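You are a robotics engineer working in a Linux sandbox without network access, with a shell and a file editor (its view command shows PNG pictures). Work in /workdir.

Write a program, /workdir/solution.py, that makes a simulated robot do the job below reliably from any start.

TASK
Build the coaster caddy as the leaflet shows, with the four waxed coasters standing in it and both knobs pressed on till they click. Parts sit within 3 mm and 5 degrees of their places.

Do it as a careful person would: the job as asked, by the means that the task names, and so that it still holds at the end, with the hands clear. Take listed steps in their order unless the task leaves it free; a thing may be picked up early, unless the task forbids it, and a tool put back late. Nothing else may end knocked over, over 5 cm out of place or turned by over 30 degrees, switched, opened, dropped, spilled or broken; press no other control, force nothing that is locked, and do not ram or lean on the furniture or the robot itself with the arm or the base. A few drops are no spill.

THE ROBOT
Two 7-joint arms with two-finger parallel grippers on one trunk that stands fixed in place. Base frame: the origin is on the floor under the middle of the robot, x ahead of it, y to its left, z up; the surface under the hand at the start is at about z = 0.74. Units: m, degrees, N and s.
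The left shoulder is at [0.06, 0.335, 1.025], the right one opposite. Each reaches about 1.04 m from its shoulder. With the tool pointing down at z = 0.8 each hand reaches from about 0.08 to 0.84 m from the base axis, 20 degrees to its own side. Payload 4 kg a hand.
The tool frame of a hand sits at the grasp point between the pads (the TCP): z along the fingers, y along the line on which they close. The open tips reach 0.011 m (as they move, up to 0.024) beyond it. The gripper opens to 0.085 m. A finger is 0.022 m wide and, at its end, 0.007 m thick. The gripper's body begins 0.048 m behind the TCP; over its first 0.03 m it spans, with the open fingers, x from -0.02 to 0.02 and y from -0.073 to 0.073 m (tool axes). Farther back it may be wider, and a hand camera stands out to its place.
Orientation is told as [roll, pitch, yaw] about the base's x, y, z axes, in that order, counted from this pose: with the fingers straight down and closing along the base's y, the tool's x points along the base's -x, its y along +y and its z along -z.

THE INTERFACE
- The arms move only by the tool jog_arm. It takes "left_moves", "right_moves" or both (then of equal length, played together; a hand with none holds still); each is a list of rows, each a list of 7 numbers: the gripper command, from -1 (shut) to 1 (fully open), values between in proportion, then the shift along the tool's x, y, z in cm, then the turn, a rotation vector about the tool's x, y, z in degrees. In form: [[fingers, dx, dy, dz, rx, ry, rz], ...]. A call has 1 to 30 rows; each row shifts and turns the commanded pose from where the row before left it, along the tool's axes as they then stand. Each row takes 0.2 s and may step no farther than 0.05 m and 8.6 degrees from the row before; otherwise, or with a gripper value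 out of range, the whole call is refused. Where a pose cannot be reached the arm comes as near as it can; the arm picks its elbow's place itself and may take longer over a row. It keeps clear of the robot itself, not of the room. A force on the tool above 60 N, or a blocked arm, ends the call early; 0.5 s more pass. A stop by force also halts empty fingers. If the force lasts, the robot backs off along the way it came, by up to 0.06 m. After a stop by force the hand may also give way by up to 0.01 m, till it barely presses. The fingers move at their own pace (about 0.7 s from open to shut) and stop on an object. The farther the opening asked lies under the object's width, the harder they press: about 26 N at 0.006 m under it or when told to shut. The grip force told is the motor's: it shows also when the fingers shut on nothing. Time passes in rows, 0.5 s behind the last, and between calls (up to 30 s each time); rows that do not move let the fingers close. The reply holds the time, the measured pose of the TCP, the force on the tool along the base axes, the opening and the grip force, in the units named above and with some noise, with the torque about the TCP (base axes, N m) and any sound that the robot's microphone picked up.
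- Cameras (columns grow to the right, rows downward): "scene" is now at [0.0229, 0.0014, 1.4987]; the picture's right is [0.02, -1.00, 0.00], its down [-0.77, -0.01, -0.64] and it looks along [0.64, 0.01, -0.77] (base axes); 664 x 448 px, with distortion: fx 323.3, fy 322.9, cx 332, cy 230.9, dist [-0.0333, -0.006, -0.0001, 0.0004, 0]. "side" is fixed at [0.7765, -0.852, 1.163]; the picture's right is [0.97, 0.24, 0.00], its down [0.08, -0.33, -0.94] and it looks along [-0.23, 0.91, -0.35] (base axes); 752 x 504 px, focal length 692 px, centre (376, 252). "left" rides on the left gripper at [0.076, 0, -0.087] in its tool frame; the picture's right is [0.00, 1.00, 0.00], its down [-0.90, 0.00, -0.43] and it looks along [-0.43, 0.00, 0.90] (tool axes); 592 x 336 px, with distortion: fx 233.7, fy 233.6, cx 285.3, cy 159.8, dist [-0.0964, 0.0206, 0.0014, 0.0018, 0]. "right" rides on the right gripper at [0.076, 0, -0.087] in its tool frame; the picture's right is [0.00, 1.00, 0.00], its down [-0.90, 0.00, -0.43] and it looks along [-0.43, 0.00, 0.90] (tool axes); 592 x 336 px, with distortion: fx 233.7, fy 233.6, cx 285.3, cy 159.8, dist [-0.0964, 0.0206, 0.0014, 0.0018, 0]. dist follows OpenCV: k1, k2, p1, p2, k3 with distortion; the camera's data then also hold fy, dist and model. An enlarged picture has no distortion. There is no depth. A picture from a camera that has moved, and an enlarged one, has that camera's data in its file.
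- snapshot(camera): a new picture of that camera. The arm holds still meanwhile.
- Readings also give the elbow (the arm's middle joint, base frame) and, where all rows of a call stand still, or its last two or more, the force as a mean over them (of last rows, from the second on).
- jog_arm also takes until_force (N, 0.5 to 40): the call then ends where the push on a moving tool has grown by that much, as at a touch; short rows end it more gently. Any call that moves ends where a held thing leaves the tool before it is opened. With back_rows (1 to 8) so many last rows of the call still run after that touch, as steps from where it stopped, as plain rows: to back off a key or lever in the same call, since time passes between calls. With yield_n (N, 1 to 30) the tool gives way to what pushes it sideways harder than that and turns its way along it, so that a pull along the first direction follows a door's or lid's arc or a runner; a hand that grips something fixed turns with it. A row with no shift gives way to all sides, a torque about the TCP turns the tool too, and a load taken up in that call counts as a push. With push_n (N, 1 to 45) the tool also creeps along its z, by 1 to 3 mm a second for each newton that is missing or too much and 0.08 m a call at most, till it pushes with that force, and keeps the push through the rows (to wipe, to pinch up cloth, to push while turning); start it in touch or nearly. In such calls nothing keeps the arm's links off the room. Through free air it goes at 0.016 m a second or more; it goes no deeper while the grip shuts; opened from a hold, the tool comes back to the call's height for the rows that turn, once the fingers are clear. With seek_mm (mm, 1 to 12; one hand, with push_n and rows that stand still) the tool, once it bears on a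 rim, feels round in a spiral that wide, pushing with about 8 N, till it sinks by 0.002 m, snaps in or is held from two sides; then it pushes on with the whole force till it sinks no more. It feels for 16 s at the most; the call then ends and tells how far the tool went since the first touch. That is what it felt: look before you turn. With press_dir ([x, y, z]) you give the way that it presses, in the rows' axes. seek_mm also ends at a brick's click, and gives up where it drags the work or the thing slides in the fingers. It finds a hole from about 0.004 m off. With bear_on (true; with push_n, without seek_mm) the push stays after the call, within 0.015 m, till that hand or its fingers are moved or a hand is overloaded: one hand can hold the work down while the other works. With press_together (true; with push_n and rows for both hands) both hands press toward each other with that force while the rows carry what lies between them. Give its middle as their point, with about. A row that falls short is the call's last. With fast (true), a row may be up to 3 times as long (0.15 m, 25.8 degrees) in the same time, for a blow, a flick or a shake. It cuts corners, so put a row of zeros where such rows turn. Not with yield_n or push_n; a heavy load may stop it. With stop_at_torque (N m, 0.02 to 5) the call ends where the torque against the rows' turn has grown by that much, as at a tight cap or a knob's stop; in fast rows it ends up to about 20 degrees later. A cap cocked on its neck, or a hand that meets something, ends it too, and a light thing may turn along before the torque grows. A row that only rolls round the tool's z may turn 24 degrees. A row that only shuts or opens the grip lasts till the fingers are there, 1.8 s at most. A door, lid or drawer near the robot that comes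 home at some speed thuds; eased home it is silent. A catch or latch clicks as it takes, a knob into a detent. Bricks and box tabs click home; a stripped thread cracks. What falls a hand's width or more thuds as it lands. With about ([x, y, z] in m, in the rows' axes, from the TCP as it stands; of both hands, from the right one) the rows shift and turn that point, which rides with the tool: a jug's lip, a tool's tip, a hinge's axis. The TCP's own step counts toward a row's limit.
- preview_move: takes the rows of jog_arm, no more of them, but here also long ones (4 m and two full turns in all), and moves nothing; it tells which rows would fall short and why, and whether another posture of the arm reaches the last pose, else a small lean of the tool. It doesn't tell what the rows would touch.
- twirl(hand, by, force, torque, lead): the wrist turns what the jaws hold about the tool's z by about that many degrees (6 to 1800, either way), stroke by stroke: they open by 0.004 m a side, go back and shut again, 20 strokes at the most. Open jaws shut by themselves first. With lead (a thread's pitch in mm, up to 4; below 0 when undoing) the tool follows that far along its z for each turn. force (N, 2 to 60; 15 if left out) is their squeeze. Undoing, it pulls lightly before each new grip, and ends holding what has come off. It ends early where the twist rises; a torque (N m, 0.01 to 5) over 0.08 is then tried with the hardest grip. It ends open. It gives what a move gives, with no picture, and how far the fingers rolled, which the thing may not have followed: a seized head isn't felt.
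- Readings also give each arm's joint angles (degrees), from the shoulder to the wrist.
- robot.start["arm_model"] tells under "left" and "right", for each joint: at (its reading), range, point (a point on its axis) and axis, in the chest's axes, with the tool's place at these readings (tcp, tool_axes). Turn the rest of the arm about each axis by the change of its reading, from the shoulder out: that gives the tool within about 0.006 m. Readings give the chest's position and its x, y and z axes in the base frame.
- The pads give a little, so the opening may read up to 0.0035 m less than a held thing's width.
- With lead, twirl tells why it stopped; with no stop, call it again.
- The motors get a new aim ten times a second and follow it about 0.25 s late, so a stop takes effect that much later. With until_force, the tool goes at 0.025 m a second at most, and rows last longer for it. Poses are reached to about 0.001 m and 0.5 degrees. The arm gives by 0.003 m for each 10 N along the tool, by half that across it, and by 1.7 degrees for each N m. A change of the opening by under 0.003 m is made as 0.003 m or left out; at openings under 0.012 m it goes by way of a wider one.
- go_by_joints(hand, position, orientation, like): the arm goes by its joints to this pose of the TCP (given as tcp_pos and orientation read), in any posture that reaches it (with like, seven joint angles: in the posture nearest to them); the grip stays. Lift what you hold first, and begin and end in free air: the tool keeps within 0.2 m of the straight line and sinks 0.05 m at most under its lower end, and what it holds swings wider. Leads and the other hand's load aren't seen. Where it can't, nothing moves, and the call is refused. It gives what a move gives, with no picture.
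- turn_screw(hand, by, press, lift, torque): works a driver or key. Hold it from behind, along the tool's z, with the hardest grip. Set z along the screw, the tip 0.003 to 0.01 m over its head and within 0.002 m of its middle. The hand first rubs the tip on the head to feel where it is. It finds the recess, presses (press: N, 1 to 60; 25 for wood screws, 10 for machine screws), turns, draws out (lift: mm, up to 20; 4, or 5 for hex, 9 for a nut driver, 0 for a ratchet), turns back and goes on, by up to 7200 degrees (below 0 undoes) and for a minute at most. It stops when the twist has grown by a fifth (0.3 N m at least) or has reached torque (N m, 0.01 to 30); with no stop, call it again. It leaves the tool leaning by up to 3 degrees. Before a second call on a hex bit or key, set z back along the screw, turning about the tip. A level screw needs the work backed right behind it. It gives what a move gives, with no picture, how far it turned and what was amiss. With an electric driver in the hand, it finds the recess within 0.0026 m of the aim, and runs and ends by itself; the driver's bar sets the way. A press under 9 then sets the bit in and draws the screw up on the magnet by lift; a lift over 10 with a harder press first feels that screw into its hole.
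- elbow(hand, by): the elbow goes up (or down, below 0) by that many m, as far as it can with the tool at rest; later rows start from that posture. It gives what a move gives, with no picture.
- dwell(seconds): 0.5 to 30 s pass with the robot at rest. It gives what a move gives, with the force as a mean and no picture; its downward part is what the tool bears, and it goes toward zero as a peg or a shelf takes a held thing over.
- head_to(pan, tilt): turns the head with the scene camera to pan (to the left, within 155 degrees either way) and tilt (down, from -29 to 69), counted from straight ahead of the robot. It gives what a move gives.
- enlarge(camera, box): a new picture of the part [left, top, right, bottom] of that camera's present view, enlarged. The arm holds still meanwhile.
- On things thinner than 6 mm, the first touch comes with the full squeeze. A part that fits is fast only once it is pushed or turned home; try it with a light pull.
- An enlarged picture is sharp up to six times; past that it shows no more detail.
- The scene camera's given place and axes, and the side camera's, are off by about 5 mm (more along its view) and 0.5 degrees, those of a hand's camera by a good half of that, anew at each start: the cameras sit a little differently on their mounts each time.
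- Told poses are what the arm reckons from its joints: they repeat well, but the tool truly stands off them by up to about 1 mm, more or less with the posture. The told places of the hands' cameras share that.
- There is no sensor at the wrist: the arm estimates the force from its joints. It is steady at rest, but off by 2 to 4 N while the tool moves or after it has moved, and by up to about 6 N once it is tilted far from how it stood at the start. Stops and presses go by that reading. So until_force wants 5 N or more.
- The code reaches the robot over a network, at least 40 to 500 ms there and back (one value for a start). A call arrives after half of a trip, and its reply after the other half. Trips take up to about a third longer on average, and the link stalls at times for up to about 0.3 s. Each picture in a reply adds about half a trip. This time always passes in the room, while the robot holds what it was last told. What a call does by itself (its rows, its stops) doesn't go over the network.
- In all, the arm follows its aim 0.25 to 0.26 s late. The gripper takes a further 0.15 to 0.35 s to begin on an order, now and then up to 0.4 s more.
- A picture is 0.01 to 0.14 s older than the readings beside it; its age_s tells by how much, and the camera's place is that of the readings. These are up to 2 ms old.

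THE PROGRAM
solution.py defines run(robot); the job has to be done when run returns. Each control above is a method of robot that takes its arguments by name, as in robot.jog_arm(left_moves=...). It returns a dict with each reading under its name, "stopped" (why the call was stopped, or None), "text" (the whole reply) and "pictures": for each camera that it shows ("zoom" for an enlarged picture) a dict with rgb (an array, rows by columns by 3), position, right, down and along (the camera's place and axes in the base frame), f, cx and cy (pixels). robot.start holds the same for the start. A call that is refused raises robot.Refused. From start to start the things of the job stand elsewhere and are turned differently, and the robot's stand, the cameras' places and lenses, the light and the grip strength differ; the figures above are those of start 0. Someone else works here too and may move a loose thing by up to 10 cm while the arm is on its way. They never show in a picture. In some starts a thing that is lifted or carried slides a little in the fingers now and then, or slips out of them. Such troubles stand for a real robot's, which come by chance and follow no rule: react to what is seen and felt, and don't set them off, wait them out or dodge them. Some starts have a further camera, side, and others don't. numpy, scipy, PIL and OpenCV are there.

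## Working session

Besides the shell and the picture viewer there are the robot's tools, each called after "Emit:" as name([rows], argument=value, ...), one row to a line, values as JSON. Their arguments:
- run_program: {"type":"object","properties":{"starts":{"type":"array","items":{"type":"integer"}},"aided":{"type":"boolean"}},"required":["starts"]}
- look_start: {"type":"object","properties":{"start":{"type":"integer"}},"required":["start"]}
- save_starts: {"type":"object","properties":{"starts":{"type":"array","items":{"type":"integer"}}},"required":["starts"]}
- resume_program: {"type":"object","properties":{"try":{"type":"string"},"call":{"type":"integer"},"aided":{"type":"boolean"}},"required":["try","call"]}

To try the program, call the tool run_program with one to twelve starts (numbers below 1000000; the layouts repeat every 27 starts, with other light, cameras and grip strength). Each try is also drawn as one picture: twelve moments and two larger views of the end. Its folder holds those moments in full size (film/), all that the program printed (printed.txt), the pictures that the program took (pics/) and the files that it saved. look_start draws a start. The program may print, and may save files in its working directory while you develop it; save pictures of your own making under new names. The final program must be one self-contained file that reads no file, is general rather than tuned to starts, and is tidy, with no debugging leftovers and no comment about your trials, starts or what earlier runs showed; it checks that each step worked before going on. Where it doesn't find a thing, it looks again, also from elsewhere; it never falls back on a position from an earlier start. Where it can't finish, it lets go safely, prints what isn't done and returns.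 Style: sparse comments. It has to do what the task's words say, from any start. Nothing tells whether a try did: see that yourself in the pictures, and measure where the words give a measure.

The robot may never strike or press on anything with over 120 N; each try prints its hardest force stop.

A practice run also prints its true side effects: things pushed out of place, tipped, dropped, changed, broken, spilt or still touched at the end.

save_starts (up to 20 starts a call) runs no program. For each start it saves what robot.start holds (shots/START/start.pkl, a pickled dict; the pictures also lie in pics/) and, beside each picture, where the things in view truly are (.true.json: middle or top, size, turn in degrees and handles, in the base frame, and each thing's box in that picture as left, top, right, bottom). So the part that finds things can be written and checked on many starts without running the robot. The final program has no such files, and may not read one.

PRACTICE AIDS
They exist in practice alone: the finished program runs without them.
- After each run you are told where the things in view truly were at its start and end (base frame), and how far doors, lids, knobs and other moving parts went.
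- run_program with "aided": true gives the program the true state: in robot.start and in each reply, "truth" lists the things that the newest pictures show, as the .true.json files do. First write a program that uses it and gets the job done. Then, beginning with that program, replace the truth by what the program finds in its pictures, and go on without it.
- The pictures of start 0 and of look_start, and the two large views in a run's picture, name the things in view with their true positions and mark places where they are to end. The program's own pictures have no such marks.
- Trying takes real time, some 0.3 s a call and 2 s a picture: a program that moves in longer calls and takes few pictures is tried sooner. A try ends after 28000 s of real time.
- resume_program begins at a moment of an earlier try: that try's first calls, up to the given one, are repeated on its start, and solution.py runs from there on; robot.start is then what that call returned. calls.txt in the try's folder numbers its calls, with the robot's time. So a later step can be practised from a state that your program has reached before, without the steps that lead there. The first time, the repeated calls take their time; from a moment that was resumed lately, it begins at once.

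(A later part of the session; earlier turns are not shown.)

```bash
cd /workdir; sed -n 1,330p dev/p5_job.py
```

```text
# ---------------------------------------------------------------- the job

class Odds:
    """Where an opening may lie (mm), judged by the touches that have missed it."""
    GRID = np.moveaxis(np.indices((71, 71)), 0, -1) * 0.2 - 7

    def __init__(self, about, play):
        self.about, self.play = about, np.array(play)
        self.chance = sum(share / size ** 2 * np.exp(-0.5 * (norm(self.GRID) / size) ** 2) for share, size in ((0.85, 0.9), (0.15, 2.4)))

    def missed(self, at):
        self.chance *= 1 - 0.9 * np.prod(ramp(abs(self.GRID + self.about - at) - self.play, 0.3, -0.3), -1)

    def best(self):
        hit = ndimage.gaussian_filter(ndimage.uniform_filter(self.chance, (self.play * 10).astype(int) | 1, mode="constant"), 2)
        return self.about + self.GRID[np.unravel_index((hit * (1 - 1e-3 * norm(self.GRID))).argmax(), hit.shape)]


@dataclass
class Plan:
    arm: Arm
    part: Part
    grip: Grip
    cost: float
    seat: np.ndarray = None  # the part on the base; None if it is only to be set down elsewhere
    tilt: float = 0.0
    lead: float = 1.0  # the part's leading end
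    G: np.ndarray = None  # the part in the tool frame, while it is held
    watch: Watch = None
    slid: bool = False

    def take(self):
        return self.part.T @ self.grip.rock @ self.grip.T

    def held(self):
        return self.arm.T @ self.G

    def squared(self):
        """The held part in the tool frame, as flat jaws leave it."""
        G = turning(self.G[:3, :3] @ self.grip.T[:3, 1], (0, 1, 0)) @ self.G
        G[:3, 3] = self.G[:3, 3] * (1, 0, 1)
        return G

    def load(self):
        """The part in the tool frame; if it has slid, in all the ways that it may hang."""
        shape = self.part.kind.shape.moved(inverse(self.grip.T) if self.G is None else self.G)
        if not self.slid:
            return shape
        pad, down = pose((0, 0, 0.014)), -UP @ self.arm.T[:3, :3]
        x, _, z = shape.middle() - pad[:3, 3]
        swing = 2 * wrap(np.degrees(np.arctan2(down[0], down[2]) - np.arctan2(x, z)))
        return total(shape.moved(pose(0.008 * down) @ pad @ pose(pitch=a) @ inverse(pad)) for a in np.linspace(0, swing, 5))

    def way_in(self, height):
        """The part's pose in the frame of its seat, at this height."""
        heights, *values = np.transpose(self.part.kind.way_in)
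        shift, slope = (self.lead * np.interp(height / MM, heights, v) for v in values)
        return pose((shift * MM, 0, height + self.part.kind.rest), 0, slope, self.tilt)


class Roll:
    """Turns a flat part up about its far bottom edge, with one finger tip on its top and the other on its near side."""
    STEEP = 73  # from here on its foot no longer skids

    def __init__(self, part, quarter, shift, finger):
        _, thick, length = np.ptp(part.kind.shape.points(), axis=0)
        C = part.T @ pose(part.kind.shape.middle(), pitch=quarter)
        self.edge = C @ pose(yaw=180 * (C[2, 1] < 0)) @ pose((shift, -thick / 2, -length / 2))
        self.slope = np.degrees(np.arctan2(self.edge[2, 2], self.edge[2, 1]))
        near, top = np.array([(0, 0.36 * thick, length), (0, thick, 0.2 * length)])
        self.part, self.opening, self.near = part, norm(near - top), apply(self.edge, near)
        lean = np.degrees(np.arcsin(0.64 * thick / self.opening))
        self.start = self.edge @ pose((near + top) / 2, roll=90 + lean) @ pose((0, 0, -finger_length(self.opening)), 90 - 90 * finger)
        self.over = shifted(self.start, self.edge[:3, :3] @ (0, 0.003, 0.005))

    def turn(self, angle):
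        """At first it is pushed along too, which keeps it against the near finger."""
        ahead = np.cross(self.edge[:3, 0], UP) * np.interp(angle - self.slope, (0, 30), (0, -0.009))
        return shifted(self.edge @ pose(roll=self.slope - angle) @ inverse(self.edge), ahead)

    def hand(self, angle):
        own, hand = self.turn(angle), self.turn(min(angle, self.STEEP))
        return shifted(hand @ self.start, apply(own, self.near) - apply(hand, self.near))

    def path(self):
        return [self.hand(angle) for angle in np.linspace(self.slope, self.STEEP, 20)], [self.hand(angle) for angle in (78, 82, 86, 91)]


class Job:
    def __init__(self, robot):
        self.robot = robot
        self.failures = (Trouble, robot.Refused)
        self.arms = [Arm(robot, side) for side in ("left", "right")]
        self.bench = Bench()
        self.holding = None  # the plan of the part in a hand
        self.spot = None  # where the part in work was last known
        self.tried = []  # the arms and grips used since a part was last fitted
        self.offsets = {}  # how far across its groove the last coaster went in, for each arm and grip

    # -------- moving

    def route(self, arm, B, margin=0.03):
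        """A path for the open hand that rises no higher than it must and ends straight over B."""
        obstacles, hand = self.bench.obstacles(), hand_shape(OPEN)
        way = [arm.aim] + arm.sweep(arm.aim, B)
        need = []
        for T in way:
            while clearance(hand.moved(T), obstacles, margin) < margin:
                T = raised(T, 0.015)
            need.append(T[2, 3])
        need = np.minimum(np.maximum.accumulate(need), np.maximum.accumulate(need[::-1])[::-1])
        way = [raised(T, z - T[2, 3]) for T, z in zip(way, ndimage.maximum_filter1d(need, 3))]
        return line(arm.aim, way[0], 0.02), paced(way, margin + 0.005)

    def make_way(self, arm):
        for other in self.arms:
            if other is not arm:
                self.park(other)
        self.untangle(arm)

    def untangle(self, arm):
        """Brings an arm that has wound up back to its usual posture, high over the bench."""
        if arm.tangled():
            arm.follow([shifted(arm.aim, 0.04 * unit(UP + unit(arm.shoulder - arm.aim[:3, 3])))])
            for path in self.route(arm, arm.home):
                arm.follow(path)
            if arm.T[2, 3] < 1.06:
                raise Trouble(f"the {arm.side} arm is stuck")
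            arm.go_home()

    def way_to(self, arm, B, onward=()):
        """A route to over B that the arm can follow, as well as these poses after it; or None."""
        for margin in (0.03, 0.012):
            rise, across = self.route(arm, B, margin)
            if arm.can_follow(rise + across + list(onward)):
                return rise, across
        return None

    def can_travel(self, arm, B, onward=()):
        self.make_way(arm)
        return self.way_to(arm, B, onward) is not None

    def travel(self, arm, B, command=1.0):
        rise, across = self.way_to(arm, B) or self.route(arm, B)
        self.move(arm, rise)
        arm.command = command
        self.move(arm, across)

    def move(self, arm, path, **options):
        stopped = arm.follow(path, **options)
        self.check_hold()
        if stopped:
            raise Trouble(f"the {arm.side} hand was stopped: {stopped}")

    def park(self, arm):
        if gap(arm.T, arm.rest)[0] < 0.03:
            return
        if self.bench.row is None:
            up = raised(arm.aim, max(0.0, 1.08 - arm.T[2, 3]))
            self.move(arm, line(arm.aim, up, 0.03) + arm.sweep(up, arm.rest))
        else:
            self.untangle(arm)
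            self.travel(arm, arm.rest)

    def check_hold(self):
        plan = self.holding
        if plan:
            self.spot = apply(plan.held(), plan.part.kind.shape.middle())
            if plan.arm.width < plan.grip.width - 0.005:
                self.holding = None
                raise Trouble(f"the {plan.part.kind.name} slipped out")

    # -------- looking

    def overview(self, pan=-8, tilt=56):
        for arm in self.arms:
            self.park(arm)
        self.robot.head_to(pan=pan, tilt=tilt)
        whole = Picture(self.robot.snapshot(camera="scene")["pictures"]["scene"])
        corners = whole.project(np.array([(0.18, 0.38, TABLE), (0.18, -0.6, TABLE), (0.8, 0.45, 1.03), (0.95, -0.5, 1.0)]))
        box = np.clip([corners.min(0), corners.max(0)], 0, whole.size).astype(int).ravel().tolist()
        return Picture(self.robot.enlarge(camera="scene", box=box)["pictures"]["zoom"])

    def survey(self):
        for arm in self.arms:
            arm.calibrate(Picture(self.robot.start["pictures"][arm.side], arm.T @ CAMERA))
        for pan, tilt in ((-8, 56), (5, 50), (-20, 62)):
            picture = self.overview(pan, tilt)
            if self.bench.lay_out(picture):
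                self.bench.find_loose(picture, True)
                return
        raise Trouble("the kit wasn't found")

    def look_round(self, spot):
        """Pictures of a spot from four sides."""
        arm = self.arms[int(spot[1] < 0.03)]
        things, obstacles = self.bench.things(), self.bench.obstacles()
        near = spot + 0.02 * (np.indices((3, 3, 2)).reshape(3, -1).T - (1, 1, 0))
        near = near[things.distance(near) > 0]
        views = []
        for yaw, lean in product(range(0, 360, 30), (0, 15, 30)):
            for back in np.arange(0.11, 0.33, 0.03):
                T = tool(spot, yaw, lean) @ pose((0, 0, -back))
                if clearance(hand_shape(OPEN).moved(T), obstacles) >= 0.03:
                    eye = apply(T, CAMERA[:3, 3])
                    hidden = np.any([solid.hides(near, eye) for solid in things.solids], 0).sum() / 18
                    views.append((2 * arm.strain(T) ** 2 + 3 * back + 2 * hidden - lean / 100, T, unit(eye - spot)))
                    break
        pictures, sides = [], []
        while views and len(pictures) < 4:
            alike = [max([np.exp(-(norm(side - other) / 0.6) ** 2) for other in sides], default=0) for _, _, side in views]
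            _, T, side = views.pop(np.argmin([view[0] + 2 * a for view, a in zip(views, alike)]))
            if self.can_travel(arm, T):
                self.travel(arm, T)
                pictures.append(arm.look())
                sides.append(side)
        return pictures

    def look_near(self, kind, spot):
        self.bench.unsure = column(spot, 0.12, spot[2] + kind.shape.reach())
        pictures = self.look_round(np.r_[spot[:2], min(spot[2], TABLE + 0.05)])
        if not all([self.bench.check_base(picture) for picture in pictures]):
            self.look_for_base()
        return len(pictures) > 1 and self.bench.find_stray(pictures, kind, spot)

    def look_for(self, kind):
        """Looks for a missing part: where it was last, then all over the bench, then at the caddy."""
        if self.spot is None or not self.look_near(kind, self.spot):
            picture, before = self.overview(), self.bench.missing(kind)
            self.bench.find_loose(picture, True)
            if self.bench.missing(kind) == before:
                spots = self.bench.unexplained(picture, kind) + [self.bench.base[:3, 3] + 0.03 * UP]
                if not any(self.look_near(kind, spot) for spot in spots):
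                    raise Trouble(f"the {kind.name} wasn't found")
        self.spot = None

    def look_for_base(self):
        if not self.bench.find_base(self.overview()):
            raise Trouble("the base wasn't found")
        self.bench.rough.add("base")

    def sight(self, plan):
        """Checks the held part and measures it against the caddy, in one picture."""
        arm, part = plan.arm, plan.part
        picture = arm.look()
        self.check_hold()
        if part.slides < 3 and plan.watch.slid(picture, part.kind.slide):
            plan.slid, part.slides = True, part.slides + 1
            raise Trouble(f"the {part.kind.name} slid in the fingers")
        held = Guess(part.kind.shape.moved(plan.G), arm.T, spread(0, 0.4, 0, 0.3, 0, 0.3))
        plan.G = inverse(arm.T) @ fit([picture], held, self.bench.things(), 0.002).T @ plan.G
        if not self.bench.check_base(picture, part.kind.shape.moved(plan.held())):
            raise Trouble("the caddy isn't where it was")

    # -------- planning

    def seat_choices(self, kind):
        seats = self.bench.free_seats(kind)
        done = [part.T for part in self.bench.fitted if part.kind is kind]
        if kind is COASTER:  # along the row, all facing one way
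            seats = [min(seats, key=lambda S: min(gap(S, T)[0] for T in done))] if done else [seats[0], seats[-1]]
        far = max(seats, key=lambda S: gap(self.bench.base @ S, self.bench.fixed["stand"])[0])
        for S, turn, tilt in product(seats, kind.turns, kind.tilts):
            seat = S @ pose(yaw=turn)
            if not (kind is COASTER and done and gap(seat, done[0])[1] > 90):
                yield seat, tilt, 1.0 * (kind is END and S is not far) + abs(tilt) / 20

    def goal(self, plan):
        """The tool's pose with the part in its seat."""
        return self.bench.base @ plan.seat @ pose(roll=plan.tilt) @ plan.grip.T

    def takes(self, part, grips):
        for arm, grip in product(self.arms, grips):
            plan = Plan(arm, part, grip, grip.cost)
            T = plan.take()
            if arm.lifting_strain(T) <= 1.1 and T[2, 2] < -0.35:
                plan.cost += 0.7 * self.tried.count((arm, grip))
                plan.cost += arm.lifting_strain(T) ** 2 + gap(arm.T, T)[0] / 2 + abs(arm.winding(T) - 180 + arm.joints[6]) / 900
                yield plan

    def roomy(self, plans):
        """The cheapest of these plans that leave the hand room, with the cost of their tightness."""
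        rooms, best = {}, []
        for plan in sorted(plans, key=lambda plan: plan.cost):
            if len(best) >= 6 and plan.cost > sorted(p.cost for p in best)[5]:
                break
            if plan.grip not in rooms:
                rooms[plan.grip] = self.bench.room(plan.take(), plan.grip.width + 0.016, plan.part)
            if rooms[plan.grip] > 0.0005:
                room = 0.012 if plan.seat is None else self.bench.room(self.goal(plan), plan.grip.width + 0.004, plan.part)
                plan.cost += 3 * (1 - rooms[plan.grip] / 0.012) ** 2 + 3 * (1 - room / 0.012) ** 2
                best += [plan] if room > -0.004 else []
        return sorted(best, key=lambda plan: plan.cost)

    def plans(self, part):
        """The ways to fit this part."""
        found = []
        for start, (seat, tilt, cost) in product(self.takes(part, part.kind.grips), self.seat_choices(part.kind)):
            plan, arm = replace(start, seat=seat, tilt=tilt, lead=np.sign(start.grip.T[0, 3] + 1e-6)), start.arm
            put = self.goal(plan)
            strain = arm.lifting_strain(put)
            plan.cost += cost + strain ** 2 + abs(arm.winding(put) - arm.winding(plan.take())) / 600
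            found += [plan] if strain <= 1.1 else []
        return self.roomy(found)

    def carry_way(self, plan, A, B):
        return plan.arm.lowest_way(A, B, hand_shape(plan.grip.width), plan.load(), self.bench.relief(plan.part), plan.G is not None)

    def seat_plan(self, parts):
        routed = []
        for plan in sorted((plan for part in parts for plan in self.plans(part)), key=lambda plan: plan.cost)[:12]:
            if len(routed) >= 3 and plan.cost + 0.3 > min(other.cost for other, _ in routed):
                break
            on, _, toll = self.carry_way(plan, plan.take(), raised(self.goal(plan), plan.part.kind.hover + plan.part.kind.rest))
            plan.cost += 2 * max(map(plan.arm.strain, on)) ** 2 + toll / 3
            routed.append((plan, on))
        for plan, on in sorted(routed, key=lambda pair: pair[0].cost):
            if self.can_travel(plan.arm, drawn_back(plan.take(), 0.06), [plan.take()] + on + [self.goal(plan)]):
                return plan
        return None

    def free_spots(self, plan, A, G):
        """Places where the part could stand upright and be taken again, the handiest first."""
        arm, kind, bench = plan.arm, plan.part.kind, self.bench
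        places = [bench.row @ pose((u * MM, v * MM, -kind.shape.points()[:, 2].min()), yaw)
                  for u, v, yaw in product(range(-450, 130, 30), (-165, -130, -95), range(0, 360, 30))]
        tools = [P @ inverse(G) for P in places]
        costs = [2 * arm.lifting_strain(T) ** 2 + gap(A, T)[0] * 2 + abs(arm.winding(T) - arm.winding(A)) / 300 for T in tools]
```

```bash
cd /workdir; sed -n 330,620p dev/p5_job.py; cat dev/dbg.py; cat dev/drop.py; cat tmp/e3.py
```

```text
        costs = [2 * arm.lifting_strain(T) ** 2 + gap(A, T)[0] * 2 + abs(arm.winding(T) - arm.winding(A)) / 300 for T in tools]
        things, found = bench.things(plan.part) + bench.keep_off, 0
        for i in np.argsort(costs):
            placed = plan.load().moved(tools[i])
            if found == 3 or costs[i] > 3.5:
                return
            if (bench.off_bench(placed.points()).max() < -0.02 and clearance(placed, things) > 0.025
                    and bench.room(tools[i], plan.grip.width + 0.012, plan.part) > 0.008 and self.plans(Part(kind, places[i]))):
                found += 1
                yield places[i]

    def shift_plan(self, parts):
        """A way to set one of these parts down where it can be taken for fitting."""
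        plans = [plan for part in parts for plan in self.roomy(self.takes(part, part.kind.grips + part.kind.spare_grips))]
        for plan in sorted(plans, key=lambda plan: plan.cost)[:8]:
            for P in self.free_spots(plan, plan.take(), inverse(plan.grip.T)):
                on = self.carry_way(plan, plan.take(), P @ plan.grip.T)[0]
                if self.can_travel(plan.arm, drawn_back(plan.take(), 0.06), [plan.take()] + on + [P @ plan.grip.T]):
                    return plan
        return None

    def choose(self, kind):
        parts = self.bench.loose_ones(kind)
        strays, laid_out = [part for part in parts if part.stray], [part for part in parts if not part.stray]
        if kind.wood == "pale":  # from the open end of their holder
            laid_out = sorted(laid_out, key=lambda part: gap(part.T, self.bench.base)[0])[:1]
        plan = self.seat_plan(strays) or self.shift_plan(strays) or self.seat_plan(laid_out) or self.shift_plan(laid_out)
        if not plan:
            raise Trouble(f"the {kind.name} can't be reached")
        return plan

    # -------- the steps

    def approach(self, kind):
        """Brings a hand over a part of this kind and looks at it; None if things aren't as planned."""
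        plan = self.choose(kind)
        before, self.spot = plan.part.T, plan.part.middle()
        self.tried.append((plan.arm, plan.grip))
        self.travel(plan.arm, drawn_back(plan.take(), 0.06))
        if not self.bench.update(plan.arm.look(), plan.part):
            self.look_for_base()
        elif (plan.part in self.bench.loose and gap(before, plan.part.T)[0] < 0.03
              and self.bench.room(plan.take(), plan.grip.width + 0.016, plan.part) > 0.0):
            return plan
        return None

    def take(self, plan):
        arm, part, T = plan.arm, plan.part, plan.take()
        self.bench.loose.remove(part)
        arm.command = 2 * (plan.grip.width + 0.016) / OPEN - 1
        over = drawn_back(T, min(0.15, arm.T[2, 3] - T[2, 3]))
        self.move(arm, line(arm.aim, over, 0.01) + [over] * 3)
        self.move(arm, line(over, T, 0.005), until_force=10)
        arm.grip(0.0)
        if not -0.004 < arm.width - plan.grip.width < 0.002:
            raise Trouble(f"the fingers didn't close on the {part.kind.name}")
        plan.G = inverse(arm.T) @ part.T @ plan.grip.rock
        plan.G, self.holding = plan.squared(), plan
        plan.watch = Watch(arm.look(), plan.load().moved(arm.T), self.bench.things())

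    def seating(self, plan, height, offset=(0, 0)):
        """The tool pose that holds the part at this height over its seat."""
        goal = self.bench.base @ plan.seat @ shifted(plan.way_in(height), np.r_[offset, 0] * MM)
        T = goal @ inverse(plan.squared())
        return shifted(T, goal[:3, 3] - (T @ plan.G)[:3, 3])

    def standing(self, plan):
        """The held part's offset from its way in (mm) and its height over its seat."""
        at = apply(inverse(self.bench.base @ plan.seat), plan.held()[:3, 3]) - plan.part.kind.rest * UP
        return (at - plan.way_in(at[2])[:3, 3])[:2] / MM, at[2]

    def carry(self, plan):
        """Brings the held part over its seat, with a look before the narrow stretch."""
        arm = plan.arm
        for leg in range(6):
            hover = self.seating(plan, plan.part.kind.hover)
            distance, angle = gap(arm.T, hover)
            if leg and distance < 0.008 and angle < 8:
                return
            way, roomy, _ = self.carry_way(plan, arm.aim, hover)
            self.move(arm, way[:roomy])
            if leg or len(way) - roomy < 4:
                self.move(arm, paced([arm.aim] + way[roomy:] + [hover], 0.005), until_force=9)
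            self.sight(plan)
        raise Trouble(f"the {plan.part.kind.name} didn't get over its place")

    def feel_in(self, plan):
        """Lowers the held part; where it catches, tries likely places round about. True once it is home."""
        arm, kind = plan.arm, plan.part.kind
        gates = np.array(list(kind.gates)) * MM
        wanted = np.array([0.0, self.offsets.get((arm, plan.grip), 0.0)])
        aimed, height, caught, gate, odds = wanted, kind.hover, np.inf, None, None
        for _ in range(22):
            last = max([-0.006, *gates[gates + 0.004 < height] + 0.0025])
            steps = [height]
            while steps[-1] > last:
                near = any(-0.004 < steps[-1] - z < 0.005 for z in (*gates, 0.0, -0.004))
                steps.append(max(last, steps[-1] - (0.0012 if near else 0.004)))
            down = [self.seating(plan, z, aimed) for z in steps]
            lift = raised(arm.aim, max(0.0, down[0][2, 3] - arm.aim[2, 3]))
            stopped = arm.follow([lift] + line(lift, down[0], 0.002, 1) + down, until_force=7)
            self.check_hold()
            at, height = self.standing(plan)
            if height < -0.003 - kind.rest:  # it gives way in the fingers, or nothing is under it
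                return False
            if height < (4 + kind.slide) * MM and (stopped or last < 0):
                if kind is COASTER:
                    self.offsets[arm, plan.grip] = at[1]
                return True
            if stopped or height > last + 0.002:
                nearest = min(kind.gates, key=lambda z: abs(z - height / MM))
                if nearest == gate and height < caught - 0.004:  # it gives way in the fingers
                    return False
                if height < caught - 0.0025:
                    caught, gate, odds = height, nearest, Odds(wanted, kind.gates[nearest])
                if height < caught + 0.002:
                    odds.missed(at)
                wanted = odds.best()
                height += 0.0025
            aimed = wanted + np.clip(0.6 * (aimed - at), -1, 1)
        return False

    def insert(self, plan):
        for _ in range(3):
            self.carry(plan)
            if self.feel_in(plan):
                return
            offset, height = self.standing(plan)
            hover = plan.part.kind.hover
            self.move(plan.arm, [self.seating(plan, z, offset) for z in np.arange(min(height, hover - 0.004) + 0.004, hover + 0.002, 0.004)])
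        raise Trouble(f"the {plan.part.kind.name} didn't go home")

    def press(self, arm):
        """Presses down harder and harder; True at a click."""
        for force in (12, 22, 30):
            if "snap" not in arm.reply["text"]:
                arm.follow(line(arm.aim, raised(arm.aim, -0.0004 * force), 0.001), until_force=force)
        return "snap" in arm.reply["text"]

    def reach_in(self, arm, T):
        """Brings the shut fingers down to T."""
        if norm(T[:2, 3] - arm.aim[:2, 3]) > 0.02:
            self.travel(arm, T, -1.0)
        arm.grip(0.0)
        self.move(arm, line(arm.aim, raised(T, arm.aim[2, 3] - T[2, 3]), 0.008) + line(raised(T, arm.aim[2, 3] - T[2, 3]), raised(T, 0.025), 0.012))
        self.move(arm, line(arm.aim, T, 0.004), until_force=10)

    def press_from_above(self, plan):
        """Presses on a part's top with shut fingers; True if it is home."""
        arm, kind = plan.arm, plan.part.kind
        top = kind.shape.points()[:, 2].max() * UP
        touch = touching(self.goal(plan), apply(self.bench.base @ plan.seat, top), -UP)
        self.reach_in(arm, raised(touch, 0.008))
        arm.follow(line(arm.aim, raised(touch, -0.006), 0.0012), until_force=7)
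        home = self.press(arm) if kind is KNOB else abs(arm.T[2, 3] - touch[2, 3]) < 0.0022
        self.move(arm, line(arm.aim, drawn_back(touch, 0.05), 0.008))
        return home

    def pushes(self, plan):
        """For each end of a rail, the tool's pose as it pushes the rail just past its seat; the handier end first."""
        found = []
        for end, lean in product((1, -1), (0, 12, 24, 36)):
            turned = pose(pitch=end * lean) @ tool((0, 0, 0), heading(plan.grip.T))
            T = self.bench.base @ plan.seat @ touching(turned, (end * 0.082, 0, 0.014), np.array([-end, 0, 0]))
            room = self.bench.room(T, 0.0, plan.part)
            found.append((plan.arm.lifting_strain(T) ** 2 + 3 * (1 - room / 0.012) ** 2 + abs(lean - 12) / 60, end, T))
        best = sorted((min((f for f in found if f[1] == end), key=lambda f: f[0]) for end in (1, -1)), key=lambda f: f[0])
        return [(end, T) for cost, end, T in best if cost < 4 or cost == best[0][0]]

    def push_along(self, plan, pushes):
        """Pushes a rail that lies in its slots to and fro till it is home."""
        arm = plan.arm
        for end, T in (pushes * 3)[:3]:
            out = end * 0.011 * (self.bench.base @ plan.seat)[:3, 0]
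            start = shifted(T, out + 0.011 * UP)
            self.reach_in(arm, start)
            arm.follow(line(arm.aim, T, 0.0012), until_force=9)
            self.move(arm, line(arm.aim, shifted(T, out), 0.004) + line(shifted(T, out), raised(start, 0.04), 0.01))
            if self.press_from_above(plan):
                return True
        return False

    def let_go(self, arm):
        self.holding = None
        arm.grip(arm.width + (0.005 if abs(arm.width - 0.015) < 0.002 else 0.012))
        self.move(arm, line(arm.aim, drawn_back(arm.aim, 0.07), 0.008))

    def put_down(self, plan):
        """Stands the held part on a free spot of the bench; the bench squares it if it hangs askew."""
        arm, part = plan.arm, plan.part
        for P in self.free_spots(plan, arm.aim, plan.G):
            T = P @ inverse(plan.G)
            way = self.carry_way(plan, arm.aim, T)[0]
            if arm.can_follow(way + [T]):
                self.move(arm, way)
                arm.follow(line(arm.aim, raised(T, -0.012), 0.002), until_force=12 if plan.slid else 6)
                self.check_hold()
                part.T, part.rough, part.stray = P, False, True
                self.bench.loose.append(part)
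                self.let_go(arm)
                return
        raise Trouble(f"there is no place to put the {part.kind.name} down")

    def sits_right(self, plan):
        """Whether the part shows in its seat; its cross edges tell the most about its height."""
        plan.arm.grip(0.05)
        picture, bench, shape = plan.arm.look(), self.bench, plan.part.kind.shape
        base_seen = bench.check_base(picture, shape.moved(bench.base @ plan.seat))
        whole = fit([picture], Guess(shape, bench.base @ plan.seat, spread(0.7, 0.7, 4, 2, 1, 0.5)), bench.things())
        across = Shape(shape.solids, [shape.marks[abs(shape.marks["along"][:, 1]) > 0.7]])
        ends = fit([picture], Guess(across, whole.T, spread(1, 0, 0.7, 0, 0.5, 0)), bench.things(), 0.002)
        return base_seen and whole.change[2] < 0.0025 and min(whole.match, ends.match) > 0.53

    def fit_one(self, kind):
        plan = self.approach(kind)
        if not plan:
            return
        self.take(plan)
        if plan.seat is None:
            self.put_down(plan)
            return
        pushes = self.pushes(plan) if kind is RAIL else None
        plan.lead = pushes[0][0] if pushes else plan.lead
        self.insert(plan)
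        clicked = kind is KNOB and self.press(plan.arm)
        self.let_go(plan.arm)
        plan.part.T = plan.seat
        if kind is RAIL:
            home = self.push_along(plan, pushes)
        else:
            home = (clicked if kind is KNOB else self.sits_right(plan)) or (kind is not COASTER and self.press_from_above(plan))
        if not home:
            raise Trouble(f"the {kind.name} doesn't sit right")
        self.bench.fitted.append(plan.part)
        self.spot, self.tried = None, []

    def free_hands(self):
        if self.holding:
            self.put_down(self.holding)
        for arm in self.arms:
            if arm.command < 0 and arm.width > 0.004 and arm.command < 2 * arm.width / OPEN - 1.2:
                self.let_go(arm)

    def do_step(self, kind):
        trouble = Trouble(f"the {kind.name} couldn't be taken")
        for _ in range(len(kind.seats) + 9):
            try:
                self.free_hands()
                if self.bench.missing(kind) and (self.spot is not None or not self.bench.loose_ones(kind)):
                    self.look_for(kind)
                if self.bench.free_seats(kind):
                    self.fit_one(kind)
            except self.failures as failure:
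                trouble = failure
            if not self.bench.free_seats(kind):
                return
        raise trouble

    def finish(self):
        for step in [self.free_hands] + [partial(self.park, arm) for arm in self.arms]:
            try:
                step()
            except self.failures as failure:
                print("The hands aren't clear:", failure)

    def build(self):
        self.survey()
        for kind in STEPS:
            self.do_step(kind)


def run(robot):
    job = Job(robot)
    try:
        job.build()
    except job.failures as failure:
        print(f"Stopped: {failure}. Not fitted:",
              ", ".join(f"{len(job.bench.free_seats(kind))} x {kind.name}" for kind in STEPS if job.bench.free_seats(kind)))
    job.finish()


# ---- development hooks (not part of the final program)
import pickle, time, traceback
_L = open("log.txt", "w")
_T0 = time.time()
np.set_printoptions(precision=2, suppress=True, linewidth=220)
def LOG(*a):
    print("%4.0f" % (time.time() - _T0), *a, file=_L, flush=True)
def _show(v): return np.r_[v[:3] * 1000, np.degrees(v[3:])]
def _p(T): return "(%.1f %.1f %.1f | %s)" % (*(T[:3, 3] * 1000), np.round(Rotation.from_matrix(T[:3, :3]).as_euler("xyz", degrees=True), 1))
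_N = [0, 0]
_JOB = [None]
class _Spy:
    def __init__(s, robot):
        s._r = robot; s.start = robot.start; s.Refused = robot.Refused; s.truth = robot.start.get("truth")
    def __getattr__(s, name):
        f = getattr(s._r, name)
        def call(**k):
            _N[0] += 1
            try:
                r = f(**k)
            except s.Refused as e:
                LOG("  #%d" % _N[0], name, "REFUSED", e); raise
            if name == "jog_arm":
                side = "left" if "left_moves" in k else "right"
                extra = {a: b for a, b in k.items() if not a.endswith("moves")}
                known = ("clock", "left_", "right_", "chest", "head", "left joints", "right joints")
                rest = [l for l in r["text"].split("\n") if l.strip() and not l.startswith(known) and not l.startswith("truth")]
                LOG("  #%d t%.0f" % (_N[0], r["clock"]), side[0], len(k[side + "_moves"]), extra or "", r[side + "_tcp_pos"], r[side + "_orientation"], "F", r[side + "_force"], "w", r[side + "_gripper_width"], "J", np.round(r[side + "_joint angles"]).astype(int), "STOP" if r["stopped"] else "", " ".join(rest).replace("the force on the tool changed by as much as was asked; the commanded pose now lies on the row's line, as far along as the tool got", "F")[:400])
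            elif name == "preview_move":
                LOG("  #%d" % _N[0], "preview", r["text"][:160].replace("\n", " "))
            elif name in ("snapshot", "enlarge"):
                s.truth = r.get("truth")
                LOG("  #%d" % _N[0], name, k.get("camera"))
            return r
        return call
def _wrap(cls, name, after):
    f = getattr(cls, name)
    def g(self, *a, **k):
        r = f(self, *a, **k); after(self, r, *a); return r
    setattr(cls, name, g)
def _state(tag, picture):
    job = _JOB[0]; b = job.bench
    st = dict(tag=tag, call=_N[0], data=picture.data, T=picture.T, hand=[(a.side, a.T, a.width) for a in job.arms], base=b.base, fixed=dict(b.fixed), rough=set(b.rough),
              loose=[(p.kind.name, p.T, p.rough) for p in b.loose], fitted=[(p.kind.name, p.T) for p in b.fitted],
              held=job.holding and (job.holding.arm.side, job.holding.part.kind.name, job.holding.G), row=b.row, spot=job.spot, truth=job.robot.truth)
    pickle.dump(st, open("p%03d.pkl" % _N[0], "wb"))
_wrap(Arm, "look", lambda s, r: _state(s.side, r))
_wrap(Job, "overview", lambda s, r, *a: _state("scene", r))
_wrap(Arm, "calibrate", lambda s, r, *a: LOG("calibrate", s.side, round(r, 2), _show(untwist(inverse(CAMERA) @ s.camera))))
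_wrap(Job, "choose", lambda s, r, *a: LOG("PLAN", r.part.kind.name, r.arm.side, "cost %.2f" % r.cost, "part", _p(r.part.T), "grip", _p(r.grip.T @ DOWN), "rock %.0f" % gap(r.grip.rock, np.eye(4))[1], "seat", r.seat is not None and _p(r.seat), r.tilt))
_fit = fit
def fit(pictures, guess, *a, **k):
    r = _fit(pictures, guess, *a, **k)
    import sys
    caller = sys._getframe(1).f_code.co_name
    if caller == "refit": caller = sys._getframe(2).f_code.co_name
    if caller not in ("detect", "<genexpr>", "follow_slide", "tried"):
        LOG("    fit", caller, "sup %.2f m %.2f n %d" % (r.support, r.match, r.seen), "chg", _show(r.change), _p(r.T))
    return r
def _truth(s, r, *a):
    for t in s.robot.truth or []:
        if "caddy" in t["name"] and "leaflet" not in t["name"] or "waxed" in t["name"]:
            b = s.bench.base
            if norm(np.array(t["centre"][:2]) - b[:2, 3]) < 0.09:
                LOG("      true", t["name"], np.round(apply(inverse(b), t["centre"]) * 1000, 1), "yaw", round(wrap(t["yaw"] - heading(b)), 1), "tilt", t["tilt"])
_wrap(Job, "sits_right", _truth)
def _held_truth(s, r, *a):
    arm, part, G = a[0].arm, a[0].part, a[0].G
    mid = {"end piece": 0.071, "rail": 0.011, "coaster": 0.0475, "handle bar": 0.006, "knob": 0.011}[part.kind.name]
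    c = apply(arm.T @ G, (0, 0, mid))
    ts = [t for t in s.robot.truth or [] if part.kind.name in t["name"]]
    if ts:
        t = min(ts, key=lambda t: norm(t["centre"] - c))
        LOG("      HELD true-believed", np.round((t["centre"] - c) @ (arm.T @ G)[:3, :3] * 1000, 1), "tilt", t["tilt"])
_wrap(Watch, "slid", lambda s, r, *a: LOG("    SLIDE" if r else "    held", "[ %d ] weight %.2f" % (not r, s.weight.sum())))
_wrap(Arm, "go_home", lambda s, r, *a: LOG("NOTE home", s.side, s.joints, s.reply["stopped"], _p(s.T)))
_sight = Job.sight
def _sight2(self, plan):
    try: _sight(self, plan)
    finally: _held_truth(self, None, plan)
Job.sight = _sight2
def _touched(s, r, plan):
    LOG("NOTE touch", r); s.robot.snapshot(camera=plan.arm.side) if s.robot.truth else 0; _truth(s, r)
_wrap(Job, "press_from_above", _touched)
_wrap(Job, "pushes", lambda s, r, *a: LOG("NOTE pushes", [(e, _p(T @ DOWN)) for e, T in r]))
_wrap(Job, "standing", lambda s, r, *a: LOG("      at", r[0], "h %.1f" % (r[1] * 1000)))
_KINDS = {k.name: k for k in STEPS}
def _dump(job):
    b = job.bench
    pickle.dump(dict(base=b.base, fixed=b.fixed, rough=b.rough, row=b.row, keep_off=[(q.planes, q.wire) for q in b.keep_off.solids],
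                     loose=[(p.kind.name, p.T, p.rough, p.stray) for p in b.loose], fitted=[(p.kind.name, p.T) for p in b.fitted], spot=job.spot,
                     arms=[(a.camera, a.aim, a.command) for a in job.arms]), open("s%03d.pkl" % _N[0], "wb"))
    LOG("STATE at call", _N[0])
def _restore(job, st):
    b = job.bench
    b.base, b.fixed, b.rough, b.keep_off = st["base"], st["fixed"], st["rough"], Shape([Solid(*q) for q in st["keep_off"]])
    b.row = st["row"]
    job.spot = st.get("spot"); b.loose = [Part(_KINDS[n], *r) for n, *r in st["loose"]]; b.fitted = [Part(_KINDS[n], T) for n, T in st["fitted"]]
    for a, v in zip(job.arms, st["arms"]): a.camera, a.aim, a.command = v
_fit_one = Job.fit_one
def _fit_one2(self, kind):
    _dump(self); return _fit_one(self, kind)
Job.fit_one = _fit_one2
def _located(s, r, pictures, kind, spot):
    b = s
    LOG("LOCATED", kind.name, r, "loose", [(_p(p.T), np.round(p.middle() * 1000, 1)) for p in b.loose if p.stray], "fitted", len(b.fitted))
    LOG("      truth", [(t["centre"], t.get("yaw"), t.get("tilt")) for t in _JOB[0].robot.truth or [] if kind.name in t["name"]])
_wrap(Bench, "find_stray", _located)
_loc = locate
def locate(*a):
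    r = _loc(*a); LOG("  locate", r and "score %.2f match %.2f n %d %s" % (r.score, r.match, r.seen, _p(r.T))); return r
_step = Job.do_step
Job.do_step = lambda self, kind: self.bench.free_seats(kind) and _step(self, kind)
_init = Job.__init__
def _init2(self, robot):
    _JOB[0] = self; _init(self, robot)
Job.__init__ = _init2
_tinit = Trouble.__init__
Trouble.__init__ = lambda s, *a: ("couldn't be taken" in a[0] or LOG("TROUBLE", *a), _tinit(s, *a))[1]
_run = run
def run(robot):
    spy = _Spy(robot)
    _run(spy)
    if _JOB[0].bench.free_seats(KNOB) and spy.truth:
        for cam in ("left", "right", "scene"):
            r = spy.snapshot(camera=cam)
            LOG("FINAL", cam, [(t["name"], t["centre"], t.get("yaw"), t.get("tilt")) for t in r["truth"] if "caddy" in t["name"] or "waxed" in t["name"]])
    LOG("end")

# forced drops
import zlib
_rng = np.random.default_rng(int(time.time() * 1000) % 1000003)
_DROPS = dict(order=None, takes=0, at=None, done=0)
_DROP_P = np.array(globals().get("_DROP_P", [1, 1, 1, 1, 1.6, 1.6, 1.6, 1.6, 0.7, 0.5, 0.5]), float)
_DROPS["order"] = set(_rng.choice(11, globals().get("_DROP_N", 1), False, _DROP_P / _DROP_P.sum()).tolist())
_take0 = Job.take
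def _take1(self, plan):
    _take0(self, plan)
    n = len(self.bench.fitted)
    if n in _DROPS["order"] and plan.seat is not None:
        _DROPS["order"].discard(n); _DROPS["at"] = int(_rng.integers(7, 26))
Job.take = _take1
_move0 = Job.move
def _move1(self, arm, path, **options):
    if not self.holding or _DROPS["at"] is None or len(path) < 6:
        return _move0(self, arm, path, **options)
    k = min(_DROPS["at"], len(path) - 2, 25); _DROPS["at"] = None
    plan = self.holding
    rows = rows_along(arm.aim, path[:k + 2], arm.command)
    for r in rows[k - 1:]: r[0] = 2 * (plan.grip.width + 0.004) / OPEN - 1
    arm.note(arm.robot.jog_arm(**{arm.side + "_moves": rows})); arm.aim = arm.T
    LOG("DROP", plan.part.kind.name, "row", k, "of", len(path), "held", _p(plan.held()))
    arm.width = 0.0; _DROPS["done"] += 1
    self.check_hold()
Job.move = _move1

def _tr(self, arm, name="coaster"):
    r = self.robot.snapshot(camera=arm.side)
    LOG("   TRUTH", [(t["centre"], t["yaw"], t["tilt"]) for t in r["truth"] if name in t["name"] and "leaflet" not in t["name"] and norm(t["centre"] - arm.T[:3, 3]) < 0.085])
def _roll(self, arm, roll, sink=0.0025):
    up, back = roll.edge[:3, 1], roll.edge[:3, 2]
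    ahead = -unit(back * (1, 1, 0))
    over = shifted(roll.start, 0.005 * back + 0.003 * up)
    self.make_way(arm)
    self.travel(arm, raised(over, 0.04))
    arm.grip(roll.opening + 0.002)
    self.move(arm, line(arm.aim, over, 0.005), until_force=8)
    self.move(arm, line(over, shifted(roll.start, 0.002 * up), 0.002))
    arm.follow(line(arm.aim, raised(roll.start, -sink), 0.001))
    arm.grip(roll.opening - 0.003)
    d = 0.0
    at = lambda a: shifted(roll.turn(a) @ roll.start, d * ahead - sink * UP)
    P = []
    for a in np.linspace(roll.slope, 40, 10)[1:]:
        d += 0.001; P.append(at(a))
    arm.follow(P); _tr(self, arm)
    last = 40
    for goal in (68, 71, 74, 77, 80):
        arm.follow([at(a) for a in np.linspace(last, goal, int((goal - last) / 3) + 1)[1:]]); last = goal
        LOG("angle", goal); _tr(self, arm)
        d += 0.006
        arm.follow(line(arm.aim, at(goal), 0.002)); _tr(self, arm)
def _build(self):
    self.survey()
    part = [p for p in self.bench.loose if p.stray][0]
    _roll(self, self.arms[0], Roll(part, 0, 0, -1))
Job.build = _build
Job.finish = lambda s: 0
```

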